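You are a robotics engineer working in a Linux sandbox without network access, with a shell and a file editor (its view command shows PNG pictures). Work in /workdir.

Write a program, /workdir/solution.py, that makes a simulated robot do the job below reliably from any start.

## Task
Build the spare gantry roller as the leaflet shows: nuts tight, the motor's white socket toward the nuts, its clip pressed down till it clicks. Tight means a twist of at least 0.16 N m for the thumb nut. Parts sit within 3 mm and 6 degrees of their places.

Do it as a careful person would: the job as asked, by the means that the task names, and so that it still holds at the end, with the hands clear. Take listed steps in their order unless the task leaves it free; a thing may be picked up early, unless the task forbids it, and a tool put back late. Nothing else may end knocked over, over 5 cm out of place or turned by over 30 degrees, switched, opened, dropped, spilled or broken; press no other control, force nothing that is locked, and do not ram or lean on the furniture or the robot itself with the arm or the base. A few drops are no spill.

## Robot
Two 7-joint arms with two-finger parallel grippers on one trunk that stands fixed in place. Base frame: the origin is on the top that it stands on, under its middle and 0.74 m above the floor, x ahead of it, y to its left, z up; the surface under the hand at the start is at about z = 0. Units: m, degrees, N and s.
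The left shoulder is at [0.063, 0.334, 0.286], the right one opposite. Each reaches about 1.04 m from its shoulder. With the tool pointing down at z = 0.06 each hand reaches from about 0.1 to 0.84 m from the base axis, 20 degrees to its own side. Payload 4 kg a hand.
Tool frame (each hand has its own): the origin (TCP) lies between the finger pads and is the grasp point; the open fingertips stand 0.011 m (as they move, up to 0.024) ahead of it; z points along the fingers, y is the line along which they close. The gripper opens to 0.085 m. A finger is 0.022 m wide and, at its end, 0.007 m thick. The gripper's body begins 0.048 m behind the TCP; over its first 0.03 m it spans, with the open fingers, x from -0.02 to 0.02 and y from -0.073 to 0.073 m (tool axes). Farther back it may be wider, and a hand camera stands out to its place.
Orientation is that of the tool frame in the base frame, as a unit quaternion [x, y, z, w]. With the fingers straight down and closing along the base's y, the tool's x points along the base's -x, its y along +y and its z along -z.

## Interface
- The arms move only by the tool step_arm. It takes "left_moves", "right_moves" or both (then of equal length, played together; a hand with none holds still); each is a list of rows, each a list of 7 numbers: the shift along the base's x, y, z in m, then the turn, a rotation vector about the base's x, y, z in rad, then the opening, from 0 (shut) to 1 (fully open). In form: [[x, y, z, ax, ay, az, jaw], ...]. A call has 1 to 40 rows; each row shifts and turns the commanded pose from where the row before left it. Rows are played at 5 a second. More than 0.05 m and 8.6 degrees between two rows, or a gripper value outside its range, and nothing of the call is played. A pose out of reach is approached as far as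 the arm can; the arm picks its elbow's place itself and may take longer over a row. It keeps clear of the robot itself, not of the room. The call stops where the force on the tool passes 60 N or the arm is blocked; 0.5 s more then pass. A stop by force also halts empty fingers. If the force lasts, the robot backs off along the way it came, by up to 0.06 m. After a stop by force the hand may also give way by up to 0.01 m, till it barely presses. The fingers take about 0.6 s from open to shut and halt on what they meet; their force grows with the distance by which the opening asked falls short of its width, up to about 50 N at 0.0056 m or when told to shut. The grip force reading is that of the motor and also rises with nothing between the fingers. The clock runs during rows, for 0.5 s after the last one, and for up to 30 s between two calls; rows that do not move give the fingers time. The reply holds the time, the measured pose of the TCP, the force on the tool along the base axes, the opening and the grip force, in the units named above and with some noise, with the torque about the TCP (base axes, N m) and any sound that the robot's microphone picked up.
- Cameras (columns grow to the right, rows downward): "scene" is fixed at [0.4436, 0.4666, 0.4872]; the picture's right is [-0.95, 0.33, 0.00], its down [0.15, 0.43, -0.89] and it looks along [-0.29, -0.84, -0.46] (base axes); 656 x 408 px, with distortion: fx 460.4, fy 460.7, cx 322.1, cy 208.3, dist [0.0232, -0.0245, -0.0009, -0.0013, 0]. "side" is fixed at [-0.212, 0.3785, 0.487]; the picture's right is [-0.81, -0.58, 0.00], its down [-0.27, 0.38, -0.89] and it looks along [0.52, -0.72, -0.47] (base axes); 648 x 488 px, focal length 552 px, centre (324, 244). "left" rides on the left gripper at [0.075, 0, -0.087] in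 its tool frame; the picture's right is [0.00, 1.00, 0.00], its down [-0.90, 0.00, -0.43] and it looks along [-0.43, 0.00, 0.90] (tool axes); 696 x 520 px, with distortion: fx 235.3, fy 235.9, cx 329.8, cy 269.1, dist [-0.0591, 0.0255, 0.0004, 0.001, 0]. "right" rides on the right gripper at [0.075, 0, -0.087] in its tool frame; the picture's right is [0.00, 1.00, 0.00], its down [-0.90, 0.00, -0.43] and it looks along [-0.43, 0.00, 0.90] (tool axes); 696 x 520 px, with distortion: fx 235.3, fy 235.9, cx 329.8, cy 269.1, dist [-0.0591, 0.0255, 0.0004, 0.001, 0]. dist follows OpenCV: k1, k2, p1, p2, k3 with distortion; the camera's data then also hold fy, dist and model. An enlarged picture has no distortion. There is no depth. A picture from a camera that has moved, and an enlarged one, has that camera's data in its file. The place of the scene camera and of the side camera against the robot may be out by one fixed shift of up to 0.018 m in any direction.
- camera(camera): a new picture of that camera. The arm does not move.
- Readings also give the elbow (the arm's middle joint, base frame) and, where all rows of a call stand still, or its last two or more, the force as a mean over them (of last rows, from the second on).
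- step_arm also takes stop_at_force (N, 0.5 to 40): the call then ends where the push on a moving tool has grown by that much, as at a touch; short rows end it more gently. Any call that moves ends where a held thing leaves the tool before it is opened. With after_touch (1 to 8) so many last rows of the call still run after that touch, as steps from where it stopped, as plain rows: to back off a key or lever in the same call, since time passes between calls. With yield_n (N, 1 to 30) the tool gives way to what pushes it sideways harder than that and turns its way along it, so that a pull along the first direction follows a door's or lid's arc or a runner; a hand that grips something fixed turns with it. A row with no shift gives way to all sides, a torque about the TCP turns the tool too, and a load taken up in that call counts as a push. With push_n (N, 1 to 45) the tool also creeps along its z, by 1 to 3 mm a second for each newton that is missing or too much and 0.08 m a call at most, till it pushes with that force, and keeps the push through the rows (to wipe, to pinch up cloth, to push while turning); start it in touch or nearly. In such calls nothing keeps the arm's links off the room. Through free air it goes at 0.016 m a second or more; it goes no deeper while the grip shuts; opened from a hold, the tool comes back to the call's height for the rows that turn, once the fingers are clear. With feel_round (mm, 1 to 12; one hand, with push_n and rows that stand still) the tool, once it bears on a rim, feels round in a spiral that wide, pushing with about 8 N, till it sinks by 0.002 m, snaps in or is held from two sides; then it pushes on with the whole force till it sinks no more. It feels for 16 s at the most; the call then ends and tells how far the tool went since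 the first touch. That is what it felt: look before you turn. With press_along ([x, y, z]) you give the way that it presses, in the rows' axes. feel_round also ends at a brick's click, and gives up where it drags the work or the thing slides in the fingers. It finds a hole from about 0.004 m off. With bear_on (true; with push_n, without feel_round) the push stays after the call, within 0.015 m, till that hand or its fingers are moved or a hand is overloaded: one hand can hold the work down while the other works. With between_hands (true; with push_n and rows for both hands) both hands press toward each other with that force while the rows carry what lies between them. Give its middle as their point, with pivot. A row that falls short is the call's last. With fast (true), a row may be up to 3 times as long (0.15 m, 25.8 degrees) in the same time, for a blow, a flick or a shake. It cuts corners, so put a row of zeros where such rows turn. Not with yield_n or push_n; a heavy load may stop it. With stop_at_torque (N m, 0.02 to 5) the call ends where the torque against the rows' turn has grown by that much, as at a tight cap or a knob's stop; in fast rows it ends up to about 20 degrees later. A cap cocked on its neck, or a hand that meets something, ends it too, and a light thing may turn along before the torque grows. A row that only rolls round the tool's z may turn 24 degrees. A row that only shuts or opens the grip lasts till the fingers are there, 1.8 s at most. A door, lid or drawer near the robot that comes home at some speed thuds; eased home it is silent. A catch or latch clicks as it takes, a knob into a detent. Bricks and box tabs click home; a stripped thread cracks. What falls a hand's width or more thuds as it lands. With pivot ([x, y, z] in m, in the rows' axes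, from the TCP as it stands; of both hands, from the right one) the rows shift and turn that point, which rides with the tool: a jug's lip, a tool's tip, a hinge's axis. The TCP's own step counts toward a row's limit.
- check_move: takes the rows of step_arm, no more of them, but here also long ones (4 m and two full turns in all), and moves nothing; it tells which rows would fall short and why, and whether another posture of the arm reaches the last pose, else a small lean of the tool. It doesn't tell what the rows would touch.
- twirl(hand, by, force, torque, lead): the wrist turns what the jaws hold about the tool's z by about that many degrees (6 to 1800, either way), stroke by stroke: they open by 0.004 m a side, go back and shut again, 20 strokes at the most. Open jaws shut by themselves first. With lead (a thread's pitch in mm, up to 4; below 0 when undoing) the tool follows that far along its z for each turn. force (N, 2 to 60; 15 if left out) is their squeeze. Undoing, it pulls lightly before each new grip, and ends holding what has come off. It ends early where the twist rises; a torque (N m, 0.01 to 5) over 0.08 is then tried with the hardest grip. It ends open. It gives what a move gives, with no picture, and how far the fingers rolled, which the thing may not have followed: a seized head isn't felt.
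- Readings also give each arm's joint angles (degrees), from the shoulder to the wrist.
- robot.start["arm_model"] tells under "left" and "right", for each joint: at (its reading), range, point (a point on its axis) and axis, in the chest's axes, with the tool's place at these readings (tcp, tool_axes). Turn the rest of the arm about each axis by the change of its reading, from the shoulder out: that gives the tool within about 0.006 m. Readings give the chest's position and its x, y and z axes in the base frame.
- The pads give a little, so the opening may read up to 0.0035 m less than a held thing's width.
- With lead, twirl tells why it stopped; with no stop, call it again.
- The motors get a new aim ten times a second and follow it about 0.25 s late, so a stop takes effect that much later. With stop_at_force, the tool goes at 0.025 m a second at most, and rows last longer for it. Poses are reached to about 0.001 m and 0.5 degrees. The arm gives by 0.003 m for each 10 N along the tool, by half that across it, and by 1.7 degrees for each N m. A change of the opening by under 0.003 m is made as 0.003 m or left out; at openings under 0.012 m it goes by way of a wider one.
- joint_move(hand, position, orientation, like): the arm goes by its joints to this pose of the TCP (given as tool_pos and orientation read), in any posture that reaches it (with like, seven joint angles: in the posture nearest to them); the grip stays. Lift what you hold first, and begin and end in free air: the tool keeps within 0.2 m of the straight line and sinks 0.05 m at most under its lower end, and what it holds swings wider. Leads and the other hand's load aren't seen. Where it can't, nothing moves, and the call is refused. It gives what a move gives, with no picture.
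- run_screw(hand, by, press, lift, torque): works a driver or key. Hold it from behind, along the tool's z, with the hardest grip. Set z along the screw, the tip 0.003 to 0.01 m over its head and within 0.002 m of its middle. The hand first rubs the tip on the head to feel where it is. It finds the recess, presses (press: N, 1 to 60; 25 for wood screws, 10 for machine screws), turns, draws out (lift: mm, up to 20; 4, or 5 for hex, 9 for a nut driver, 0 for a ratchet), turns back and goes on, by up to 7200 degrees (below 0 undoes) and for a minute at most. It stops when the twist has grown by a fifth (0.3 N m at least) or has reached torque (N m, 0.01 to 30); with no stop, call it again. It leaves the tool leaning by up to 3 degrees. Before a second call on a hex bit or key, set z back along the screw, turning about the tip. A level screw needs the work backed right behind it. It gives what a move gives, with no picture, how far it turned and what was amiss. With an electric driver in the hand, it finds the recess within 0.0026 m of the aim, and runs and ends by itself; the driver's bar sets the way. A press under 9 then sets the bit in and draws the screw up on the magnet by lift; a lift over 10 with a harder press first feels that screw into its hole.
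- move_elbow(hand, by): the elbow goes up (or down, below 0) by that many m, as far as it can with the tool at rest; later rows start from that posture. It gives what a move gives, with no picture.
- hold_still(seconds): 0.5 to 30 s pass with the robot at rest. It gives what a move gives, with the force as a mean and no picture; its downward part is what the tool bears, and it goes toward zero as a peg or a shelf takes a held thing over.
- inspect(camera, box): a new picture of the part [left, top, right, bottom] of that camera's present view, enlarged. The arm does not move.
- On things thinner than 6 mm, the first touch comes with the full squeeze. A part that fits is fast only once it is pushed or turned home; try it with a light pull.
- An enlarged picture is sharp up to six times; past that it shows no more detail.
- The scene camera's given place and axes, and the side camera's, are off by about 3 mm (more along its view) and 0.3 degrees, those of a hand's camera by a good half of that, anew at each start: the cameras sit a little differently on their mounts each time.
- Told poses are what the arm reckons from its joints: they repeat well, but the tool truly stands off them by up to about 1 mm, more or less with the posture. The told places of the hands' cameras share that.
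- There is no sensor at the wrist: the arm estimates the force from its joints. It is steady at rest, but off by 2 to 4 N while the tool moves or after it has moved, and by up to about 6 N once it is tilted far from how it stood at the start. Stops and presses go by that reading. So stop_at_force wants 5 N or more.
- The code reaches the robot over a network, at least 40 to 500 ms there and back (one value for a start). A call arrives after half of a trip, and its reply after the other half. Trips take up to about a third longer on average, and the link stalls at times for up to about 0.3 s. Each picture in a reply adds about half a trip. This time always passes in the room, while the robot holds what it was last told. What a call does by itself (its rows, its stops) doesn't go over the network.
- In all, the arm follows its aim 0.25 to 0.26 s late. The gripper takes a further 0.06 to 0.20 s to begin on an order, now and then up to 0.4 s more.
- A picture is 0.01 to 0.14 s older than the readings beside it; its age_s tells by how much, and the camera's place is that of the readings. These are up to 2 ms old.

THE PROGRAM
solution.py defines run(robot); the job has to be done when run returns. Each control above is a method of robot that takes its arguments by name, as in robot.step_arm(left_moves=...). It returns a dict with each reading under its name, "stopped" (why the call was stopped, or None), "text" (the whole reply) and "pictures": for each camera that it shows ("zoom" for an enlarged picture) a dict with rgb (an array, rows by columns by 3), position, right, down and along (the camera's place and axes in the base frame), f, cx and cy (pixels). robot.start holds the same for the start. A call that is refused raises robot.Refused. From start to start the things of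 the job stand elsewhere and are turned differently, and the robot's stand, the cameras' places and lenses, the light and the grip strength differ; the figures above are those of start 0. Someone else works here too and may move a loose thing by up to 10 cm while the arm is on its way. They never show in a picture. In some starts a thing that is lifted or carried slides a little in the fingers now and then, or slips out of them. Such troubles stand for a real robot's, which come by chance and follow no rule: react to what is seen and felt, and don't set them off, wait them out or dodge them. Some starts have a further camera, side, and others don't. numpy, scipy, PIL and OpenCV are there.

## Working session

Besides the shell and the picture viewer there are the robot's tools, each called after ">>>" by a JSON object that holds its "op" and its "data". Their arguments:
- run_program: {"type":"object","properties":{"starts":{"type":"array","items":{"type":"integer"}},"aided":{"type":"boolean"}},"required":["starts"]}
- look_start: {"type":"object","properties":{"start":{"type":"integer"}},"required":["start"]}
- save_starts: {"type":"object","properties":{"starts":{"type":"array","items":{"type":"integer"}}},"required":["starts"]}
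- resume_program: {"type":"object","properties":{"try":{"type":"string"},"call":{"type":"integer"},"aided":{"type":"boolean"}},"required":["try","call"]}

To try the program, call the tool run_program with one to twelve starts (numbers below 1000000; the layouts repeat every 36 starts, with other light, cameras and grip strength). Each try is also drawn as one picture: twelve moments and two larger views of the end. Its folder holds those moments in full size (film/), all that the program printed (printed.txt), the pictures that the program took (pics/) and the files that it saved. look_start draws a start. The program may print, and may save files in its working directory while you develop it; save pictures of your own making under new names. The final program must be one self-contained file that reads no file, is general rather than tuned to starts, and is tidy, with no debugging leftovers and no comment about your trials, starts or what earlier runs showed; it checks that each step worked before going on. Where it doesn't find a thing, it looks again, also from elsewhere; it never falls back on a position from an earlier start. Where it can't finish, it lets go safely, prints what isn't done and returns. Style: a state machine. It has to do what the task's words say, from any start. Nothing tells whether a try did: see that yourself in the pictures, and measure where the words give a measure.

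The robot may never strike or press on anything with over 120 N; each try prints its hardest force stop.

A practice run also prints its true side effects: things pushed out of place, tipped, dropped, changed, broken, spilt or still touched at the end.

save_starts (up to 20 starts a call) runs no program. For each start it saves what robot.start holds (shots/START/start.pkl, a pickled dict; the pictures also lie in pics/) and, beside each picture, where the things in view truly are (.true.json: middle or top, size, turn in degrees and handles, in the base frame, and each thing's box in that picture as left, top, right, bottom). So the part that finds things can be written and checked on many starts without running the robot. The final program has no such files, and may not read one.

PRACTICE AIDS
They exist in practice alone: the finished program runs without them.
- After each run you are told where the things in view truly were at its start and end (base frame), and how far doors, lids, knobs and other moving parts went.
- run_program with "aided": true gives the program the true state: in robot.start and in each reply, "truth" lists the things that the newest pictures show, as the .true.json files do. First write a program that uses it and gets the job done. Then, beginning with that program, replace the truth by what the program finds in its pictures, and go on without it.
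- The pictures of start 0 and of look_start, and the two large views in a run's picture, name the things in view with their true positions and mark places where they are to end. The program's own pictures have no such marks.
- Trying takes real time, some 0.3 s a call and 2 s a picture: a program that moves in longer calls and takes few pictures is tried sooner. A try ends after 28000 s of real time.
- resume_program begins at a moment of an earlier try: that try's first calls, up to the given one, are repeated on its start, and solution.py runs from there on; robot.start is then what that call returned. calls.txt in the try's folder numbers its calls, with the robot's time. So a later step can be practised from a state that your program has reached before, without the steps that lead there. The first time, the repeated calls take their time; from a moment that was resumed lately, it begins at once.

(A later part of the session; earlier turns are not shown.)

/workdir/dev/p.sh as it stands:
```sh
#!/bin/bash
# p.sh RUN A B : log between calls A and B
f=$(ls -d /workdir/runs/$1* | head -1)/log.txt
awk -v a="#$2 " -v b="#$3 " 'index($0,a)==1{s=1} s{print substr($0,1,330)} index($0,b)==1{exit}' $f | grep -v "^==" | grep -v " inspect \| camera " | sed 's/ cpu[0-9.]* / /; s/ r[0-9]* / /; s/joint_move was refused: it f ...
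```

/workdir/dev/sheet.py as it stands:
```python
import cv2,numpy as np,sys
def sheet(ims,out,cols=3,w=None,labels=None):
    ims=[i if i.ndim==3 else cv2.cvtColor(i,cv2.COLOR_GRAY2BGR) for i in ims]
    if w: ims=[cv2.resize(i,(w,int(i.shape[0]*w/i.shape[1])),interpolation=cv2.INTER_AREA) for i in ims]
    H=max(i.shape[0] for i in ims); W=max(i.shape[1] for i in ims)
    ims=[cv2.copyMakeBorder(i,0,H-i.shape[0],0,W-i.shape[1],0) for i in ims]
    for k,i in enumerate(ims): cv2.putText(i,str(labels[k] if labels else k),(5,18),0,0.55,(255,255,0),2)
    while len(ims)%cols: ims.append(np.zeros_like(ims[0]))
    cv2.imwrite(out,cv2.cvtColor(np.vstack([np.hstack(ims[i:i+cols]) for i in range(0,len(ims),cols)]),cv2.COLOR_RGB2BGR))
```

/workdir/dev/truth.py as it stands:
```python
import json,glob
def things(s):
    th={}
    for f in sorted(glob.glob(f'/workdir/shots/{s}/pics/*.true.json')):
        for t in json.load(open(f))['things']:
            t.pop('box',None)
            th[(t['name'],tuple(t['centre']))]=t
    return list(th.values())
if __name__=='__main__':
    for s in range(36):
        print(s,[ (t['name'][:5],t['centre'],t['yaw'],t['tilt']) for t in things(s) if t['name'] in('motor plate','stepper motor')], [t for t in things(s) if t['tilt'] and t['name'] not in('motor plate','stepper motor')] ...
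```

```bash
cd /workdir && cat src/a_geometry.py; sed -n 1,100p src/b_shapes.py
```

```text
"""Builds the spare gantry roller on its jig.

The parts are found by fitting their known shapes to the hand cameras' pictures.
A small planner picks the hand, the grip and the arm's posture, and a state
machine takes every part through finding, picking, seating and checking.
Poses are 4 x 4 matrices in metres; the drawings of the parts are in millimetres.
"""
import contextlib
import copy
import functools
import itertools
import re
from dataclasses import dataclass, field, replace

import cv2
import numpy as np
from scipy import ndimage
from scipy.optimize import least_squares
from scipy.spatial import ConvexHull, cKDTree
from scipy.spatial.transform import Rotation

MM = 0.001
DEG = np.pi / 180
HANDS = ("left", "right")


# ---------------------------------------------------------------- geometry

def norm(vectors):
    return np.linalg.norm(vectors, axis=-1)


def unit(vectors):
    return vectors / (norm(vectors)[..., None] + 1e-12)


def frame(axes=np.eye(3), place=(0, 0, 0)):
    pose = np.eye(4)
    pose[:3, :3], pose[:3, 3] = axes, place
    return pose


def shift(x=0.0, y=0.0, z=0.0):
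    return frame(place=(x, y, z))


def turn(axis, degrees):
    return frame(Rotation.from_euler(axis, degrees, degrees=True).as_matrix())


def inverse(pose):
    return frame(pose[:3, :3].T, -pose[:3, :3].T @ pose[:3, 3])


def carry(pose, points):
    return np.asarray(points) @ pose[:3, :3].T + pose[:3, 3]


def nudged(pose, step):
    """The pose shifted by step[:3] and turned about its own origin by step[3:]."""
    return frame(Rotation.from_rotvec(step[3:]).as_matrix() @ pose[:3, :3], pose[:3, 3] + step[:3])


def step_between(start, end):
    spin = Rotation.from_matrix(end[:3, :3] @ start[:3, :3].T).as_rotvec()
    return np.r_[end[:3, 3] - start[:3, 3], spin]


def spin_to(pose, like):
    """The turn about the pose's own z, in degrees, that brings its x nearest to the other pose's."""
    return np.arctan2(like[:3, 0] @ pose[:3, 1], like[:3, 0] @ pose[:3, 0]) / DEG


def despun(pose, like):
    return pose @ turn("z", spin_to(pose, like))


def circle(radius, x=0.0, y=0.0, count=64):
    angles = np.arange(count) * 2 * np.pi / count
    return np.c_[x + radius * np.cos(angles), y + radius * np.sin(angles)]


def rectangle(x0, x1, y0, y1):
    return np.array([(x1, y0), (x1, y1), (x0, y1), (x0, y0)], float)


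def octagon(half, cut):
    far = half - cut
    return np.array([(half, -far), (half, far), (far, half), (-far, half),
                     (-half, far), (-half, -far), (-far, -half), (far, -half)])


def rounded(corners, radii, count=8):
    """A convex, anticlockwise polygon with its corners rounded off."""
    corners = np.asarray(corners, float)
    outward = unit(np.roll(corners, -1, 0) - corners)[:, ::-1] * (1, -1)
    arcs = []
    for corner, radius, before, after in zip(corners, radii, np.roll(outward, 1, 0), outward):
        middle = corner - radius * (before + after) / (1 + before @ after)
        angles = np.arctan2(before[1], before[0]) + np.linspace(0, np.arccos(before @ after), count)
        arcs.append(middle + radius * np.c_[np.cos(angles), np.sin(angles)])
    return np.vstack(arcs)


def raised(outline, z):
    return np.c_[outline, np.full(len(outline), z)]


class Solid:
    """A convex body, kept as its corners and the planes that bound it."""

    def __init__(self, corners, planes=None):
        self.corners = np.asarray(corners, float)
        if planes is None:
            planes = np.unique(ConvexHull(self.corners).equations.round(6), axis=0)
        self.planes = planes
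        self.middle = (self.corners.min(0) + self.corners.max(0)) / 2
        self.radius = norm(self.corners - self.middle).max()

    def moved(self, pose):
        return Solid(carry(pose, self.corners), self.planes @ inverse(pose))

    def distance(self, points):
        return (points @ self.planes[:, :3].T + self.planes[:, 3]).max(-1)

    def blocks(self, points, eye, inset):
        """Which of the sight lines from the eye to the points pass through the body."""
        near = points @ self.planes[:, :3].T + self.planes[:, 3] + inset
        far = self.planes[:, :3] @ eye + self.planes[:, 3] + inset
        crossing = near / np.where(near == far, 1e-12, near - far)
        enters = np.where(near > 0, np.where(far > 0, np.inf, crossing), 0).max(1)
        return enters < np.where(far > 0, crossing, 1).min(1)


def prism(outline, z0, z1):
    """The solid over a convex outline; all in millimetres."""
    return Solid(np.vstack([raised(outline, z0), raised(outline, z1)]) * MM)


def box(x0, x1, y0, y1, z0, z1):
    return prism(rectangle(x0, x1, y0, y1), z0, z1)


def hidden(points, eye, solids, inset=-MM):
    result = np.zeros(len(points), bool)
    sights = unit(points - eye)
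    for solid in solids:
        offset = solid.middle - eye
        close = offset @ offset - (sights @ offset) ** 2 < (solid.radius + abs(inset)) ** 2
        close = np.flatnonzero(close & ~result)
        if len(close):
            result[close] = solid.blocks(points[close], eye, inset)
    return result


def distance_to(solids, points, cap):
    """Distance from each point to the nearest solid, at most cap."""
    result = np.full(len(points), float(cap))
    for solid in solids:
        close = np.flatnonzero(((points - solid.middle) ** 2).sum(1) < (solid.radius + cap) ** 2)
        if len(close):
            result[close] = np.minimum(result[close], solid.distance(points[close]))
    return result


# ---------------------------------------------------------------- drawings of the parts

GREY, BLUE, ORANGE, DARK, WOOD, TABLE = range(6)
UP, DOWN, OUT, IN = (0, 1), (0, -1), (1, 0), (-1, 0)


class Shape:
    """A thing as a camera sees it: edges, coloured patches and convex solids.

    An edge sample lies between two faces. It counts in full where just one of
    them is turned to the camera, and by its crease weight where both are.
    """

    def __init__(self, name, pitch):
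        self.name, self.pitch = name, pitch
        self.rims = np.zeros((0, 13))
        self.patches = np.zeros((0, 7))
        self.barrels, self.solids = [], []

    def _add(self, points, tangents, face, other_face, crease):
        columns = [np.broadcast_to(c, points.shape) for c in (points * MM, tangents, face, other_face)]
        self.rims = np.vstack([self.rims, np.c_[np.hstack(columns), np.full(len(points), crease)]])

    def line(self, start, end, face, other_face=None, crease=1.0):
        start, end = np.array(start, float), np.array(end, float)
        count = max(2, int(norm(end - start) / self.pitch))
        points = start + np.outer((np.arange(count) + 0.5) / count, end - start)
        self._add(points, unit(end - start), face, face if other_face is None else other_face, crease)

    def loop(self, outline, z, face, other_face=None, crease=1.0):
        """A closed edge at height z; the faces' normals are (outward, upward) pairs."""
        sides = np.roll(outline, -1, 0) - outline
        walked = np.r_[0, np.cumsum(norm(sides))]
        count = max(10, int(walked[-1] / self.pitch))
        at = (np.arange(count) + 0.5) * walked[-1] / count
        side = np.searchsorted(walked, at) - 1
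        along = unit(sides)[side]
        points = outline[side] + along * (at - walked[side])[:, None]
        faces = [raised(along[:, ::-1] * (out, -out), up) for out, up in (face, other_face or face)]
        self._add(raised(points, z), raised(along, 0), *faces, crease)

    def block(self, outline, z0, z1, top=0.5, bottom=0.5, uprights=None):
        """A prism; top, bottom and uprights are crease weights, None for no such edges."""
        self.solids.append(prism(outline[::max(1, len(outline) // 16)], z0, z1))
        for z, face, crease in ((z1, UP, top), (z0, DOWN, bottom)):
            if crease is not None:
                self.loop(outline, z, face, OUT, crease)
        if uprights is not None:
            outward = raised(unit(np.roll(outline, -1, 0) - outline)[:, ::-1] * (1, -1), 0)
            for corner, before, after in zip(outline, np.roll(outward, 1, 0), outward):
                self.line((*corner, z0), (*corner, z1), before, after, uprights)

    def barrel(self, radius, z0, z1, x=0.0, y=0.0):
        """A cylinder's two flanks, which wander with the viewpoint."""
        heights = np.linspace(z0, z1, max(3, int((z1 - z0) / self.pitch))) * MM
        self.barrels.append((np.array([x, y]) * MM, radius * MM, heights))

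    def paint(self, colour, points, face):
        points = np.asarray(points, float) * MM
        self.patches = np.vstack([self.patches, np.c_[points, np.broadcast_to(face, points.shape),
                                                     np.full(len(points), colour)]])

    def placed(self, pose):
        return [solid.moved(pose) for solid in self.solids]

    def edges(self, pose, eye, blockers=()):
        """Points, tangents and weights of the edges that the eye sees, in the shape's frame."""
        own_eye = carry(inverse(pose), eye)
        sights = unit(own_eye - self.rims[:, :3])
        facing = sum(((self.rims[:, k:k + 3] * sights).sum(1) > 0.05).astype(int) for k in (6, 9))
        rows = [np.c_[self.rims[:, :6], np.choose(facing, [0.0, 1.0, self.rims[:, 12]])]]
        for middle, radius, heights in self.barrels:
            offset = own_eye[:2] - middle
            if norm(offset) > 0.15 * norm(own_eye):
                bearing, spread = np.arctan2(offset[1], offset[0]), np.arccos(radius / norm(offset))
                for angle in (bearing - spread, bearing + spread):
                    x, y = middle + radius * np.array([np.cos(angle), np.sin(angle)])
                    rows.append([(x, y, z, 0, 0, 1, 1) for z in heights])
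        rows = np.vstack(rows)
        rows = rows[rows[:, 6] > 0]
        rows = rows[self._in_sight(rows[:, :3], pose, eye, blockers)]
        return rows[:, :3], rows[:, 3:6], rows[:, 6]

    def colours(self, pose, eye, blockers=()):
        sights = unit(carry(inverse(pose), eye) - self.patches[:, :3])
        rows = self.patches[(self.patches[:, 3:6] * sights).sum(1) > 0.3]
        rows = rows[self._in_sight(rows[:, :3], pose, eye, blockers)]
        return rows[:, :3], rows[:, 6].astype(int)

    def _in_sight(self, points, pose, eye, blockers):
        free = ~hidden(points, carry(inverse(pose), eye), self.solids, 0.9 * MM)
        return free & ~hidden(carry(pose, points), eye, blockers, -0.3 * MM)


BOLTS = ((0, 42), (0, -42), (-51.5, 0))
PINS = ((26.27, 14), (26.27, -14))
BOLT_TIP, PIN_TIP = 65.6, 49.8
SEAT_X, PLATE_TOP, CLIP_TOP = 47.25, 58.1, 52.3
```

View /workdir/runs/028_start17/film/05_185s.png

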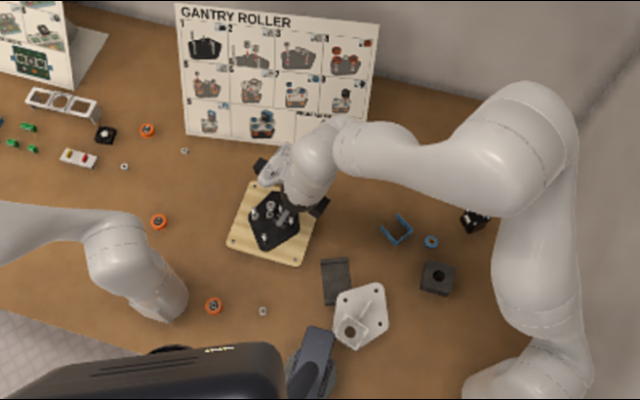

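```bash
cd /workdir && cat dev/lib.py | head -50; dev/p.sh 028_start33 66 84 | cut -c1-200; grep "^parts" runs/028_start33/log.txt | cut -c1-600 | head -3
```

```text
"""loads src/*.py into one namespace for offline work"""
import glob, pickle, sys, time
sys.path.insert(0,'/workdir/dev')
for _f in sorted(glob.glob('/workdir/src/[a-z]_*.py')):
    exec(compile(open(_f).read(),_f,'exec'))
from sheet import sheet
from truth import things
np.set_printoptions(precision=4, suppress=True, linewidth=200)
def start(s): return pickle.load(open(f'/workdir/shots/{s}/start.pkl','rb'))
def xyy(T): return (T[:3,3]*1000).round(1).tolist()+[round(float(np.degrees(np.arctan2(T[1,0],T[0,0]))),1),round(float(np.degrees(np.arccos(np.clip(T[2,2],-1,1)))),1)]
def over(view,items,scale=1,crop=None,gamma=0.75):
    im=cv2.resize((255*(view.rgb/255)**gamma).astype(np.uint8),None,fx=scale,fy=scale,interpolation=cv2.INTER_CUBIC)
    allp=[]
    for it in items:
        shape,pose=it[:2]; P,T,w=shape.edges(pose,view.eye,view.blockers+list(it[2] if len(it)>2 else []))
        uv=view.project(carry(pose,P))*scale; allp.append(uv)
        for (u,v),k in zip(uv,w):
            if 0<=u<im.shape[1] and 0<=v<im.shape[0]: im[int(v),int(u)]=(0,255,0) if k>.9 else (255,0,255); im[int(v),max(int(u)-1,0)]=im[int(v),int(u)]
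    if crop is not None:
        uv=np.vstack(allp); a=np.maximum(uv.min(0)-crop,0).astype(int); b=(uv.max(0)+crop).astype(int); im=im[a[1]:b[1],a[0]:b[0]].copy()
    return im
def wire(view,solids,im=None,col=(0,255,0),scale=1):
    if im is None: im=cv2.resize((255*(view.rgb/255)**0.75).astype(np.uint8),None,fx=scale,fy=scale)
    for s in solids:
        C=s.corners; on=abs(C@s.planes[:,:3].T+s.planes[:,3])<2e-5
        for i in range(len(C)):
            for j in range(i):
                if (on[i]&on[j]).sum()>=2:
                    P=C[i]+np.linspace(0,1,30)[:,None]*(C[j]-C[i]); P=P[(P-view.eye)@view.pose[:3,2]>0.02]
                    if len(P)>1: cv2.polylines(im,[np.clip(view.project(P)*scale,-5e3,5e3).astype(np.int32)],False,col,1)
    return im
locate spacer [297.5, 182.4, 4.9, 0.6, 0.0] [ 0.1 -0. 0.1 -0. 0. 0. ] sup0.87 col1.00 seen1.00
#67 t157.7 step_arm right {'stop_at_force': 8} 17rows d[ 0.1 -0. -74.9] jaw28.0 -> [297.6 182.2 25.1] F[0.6, -0.4, 0.8] gap28.3 gf0 q[65 52 1 80 0 48 26] T[-0.03, -0.14, 0.24]
#68 t159.0 step_arm right 2rows d[0. 0. 0.] jaw0.0 -> [297.6 182.3 25.4] F[0.7, -0.2, 1.0] gap15.5 gf40 q[65 52 1 80 0 48 26]
#69 t161.2 step_arm right 8rows d[ 0.1 0. 90. ] jaw0.0 -> [297.4 181.9 111.5] F[-0.7, -1.0, 0.2] gap0.0 gf30 q[65 45 0 77 0 58 26] T[0.21, -0.26, 0.2] STOP:stopped in row 8 (right hand): the held thin
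TROUBLE in pick : the right arm was stopped: stopped in row 8 (right hand): the held thing left the tool
#70 t162.8 step_arm right 2rows d[0. 0. 0.] jaw28.0 -> [297.4 181.8 111.5] F[-0.7, -0.7, 0.3] gap27.9 gf0 q[65 45 0 77 0 58 26] T[0.16, -0.24, 0.19]
#71 t165.2 step_arm right 2rows d[0. 0. 0.] jaw85.3 -> [297.4 181.7 111.4] F[-0.7, -0.8, 0.1] gap85.3 gf0 q[65 45 0 77 0 58 26]
#72 t167.1 joint_move right -> [231.2 150.5 250. ] F[0.3, -0.7, -0.5] gap85.3 gf0 q[70 30 -1 77 1 73 19] off1
#75 t171.2 joint_move right -> [331.6 149.8 249.5] F[-0.6, -0.3, -0.1] gap85.3 gf0 q[60 36 -1 67 1 77 29] off1
parts
plan spacer [373.6, 71.0, 4.9, 0.2, 0.0] right pitch 0 cost 8.8 pick 0.1 place 6.9 [52. 39. -0. 90. 0. 50. 23.] [ 64. 27. -0. 112. 0. 40. 25.] 
#79 t176.1 step_arm right 2rows d[0. 0. 0.] jaw28.0 -> [331.1 149.8 249.6] F[-0.6, -0.5, -0.2] gap27.9 gf0 q[60 35 -1 67 1 77 29] T[0.0, -0.15, 0.05]
#80 t178.6 joint_move right -> [373.6 70.8 100.5] F[1.0, 1.2, -0.3] gap27.9 gf0 q[53 39 2 90 -1 51 24] off2
locate spacer [373.5, 71.5, 5.3, 0.2, 0.0] [-0.2 0.4 0.4 0.1 0. -0. ] sup0.86 col1.00 seen1.00
#82 t183.1 step_arm right {'stop_at_force': 8} 17rows d[ -0.2 0.4 -74.6] jaw28.0 -> [373.5 71.3 26.2] F[-0.6, -0.6, 1.1] gap27.9 gf0 q[53 47 1 93 -1 41 24] T[0.02, -0.01, 0.15]
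#83 t184.7 step_arm right 2rows d[0. 0. 0.] jaw0.0 -> [373.6 71.3 26.4] F[-0.5, -0.5, 1.4] gap15.1 gf40 q[53 47 1 93 -1 41 24]
#84 t187.1 step_arm right 8rows d[ 0. -0.1 90. ] jaw0.0 -> [373.1 71.3 115.7] F[1.5, -0.4, -0.9] gap15.1 gf40 q[52 38 1 89 0 53 24]
parts plate 251,-156,20/10 0.88; wheel 356,164,6/0 0.67; spacer 306,-35,4/0 0.67; spacer 374,71,5/0 0.66; idler 227,200,5/0 0.71; spacer 73,-36,4/0 0.62; wheel 352,347,6/0 0.75; idler 349,286,6/0 0.70; spacer 292,240,4/0 0.71; spacer 297,182,4/0 0.73; wheel 175,215,6/0 0.78; spacer 98,77,4/0 0.64; clip 303,-306,11/90 0.77; nut 5,-95,9/0 0.71; nut 31,-184,9/0 0.69; motor 463,-266,27/0 0.74; nut 408,-116,9/0 0.74
parts plate 251,-156,20/10 0.88; wheel 356,164,6/0 0.67; spacer 73,-36,4/0 0.62; wheel 352,347,6/0 0.75; spacer 292,240,4/0 0.71; wheel 175,215,6/0 0.78; spacer 98,77,4/0 0.64; clip 303,-306,11/90 0.77; nut 5,-95,9/0 0.71; nut 31,-184,9/0 0.69; motor 463,-266,27/0 0.74; nut 408,-116,9/0 0.74; spacer 373,71,4/0 0.72; spacer 308,171,8/90 0.62
parts plate 251,-156,20/10 0.88; clip 303,-306,11/90 0.77; nut 5,-95,9/0 0.71; nut 31,-184,9/0 0.69; motor 463,-266,27/0 0.74; nut 408,-116,9/0 0.74; spacer 308,171,8/90 0.45; spacer 280,-86,7/90 0.48
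```

```bash
cd /workdir && ls runs/028_start17/pics/*.png | sed 's/.*\///' | head -40 | tr '\n' ' '; python - <<'X'
import glob,cv2,numpy as np
fs=sorted(glob.glob('/workdir/runs/028_start17/pics/*_zoom.png'))[3:15]
ims=[cv2.resize((255*(cv2.imread(f)/255)**.6).astype(np.uint8),(464,347)) for f in fs]
for im,f in zip(ims,fs): cv2.putText(im,f.split('/')[-1],(4,20),0,.6,(0,255,255),2)
cv2.imwrite('/workdir/view/a.png',np.vstack([np.hstack(ims[i:i+4]) for i in range(0,12,4)]))
X
```

```text
000_left.png 000_right.png 000_scene.png 000_side.png 003_zoom.png 007_zoom.png 011_zoom.png 014_right.png 015_zoom.png 016_zoom.png 017_zoom.png 023_right.png 024_zoom.png 025_zoom.png 026_zoom.png 030_right.png 031_zoom.png 032_zoom.png 036_zoom.png 043_zoom.png 044_zoom.png 049_zoom.png 052_zoom.png 060_zoom.png 061_zoom.png 066_zoom.png 070_zoom.png 079_right.png 080_zoom.png 084_zoom.png 090_zoom.png 091_zoom.png 096_zoom.png 099_zoom.png 105_zoom.png 106_zoom.png 110_zoom.png 113_zoom.png 118_zoom.png 119_zoom.png 
```

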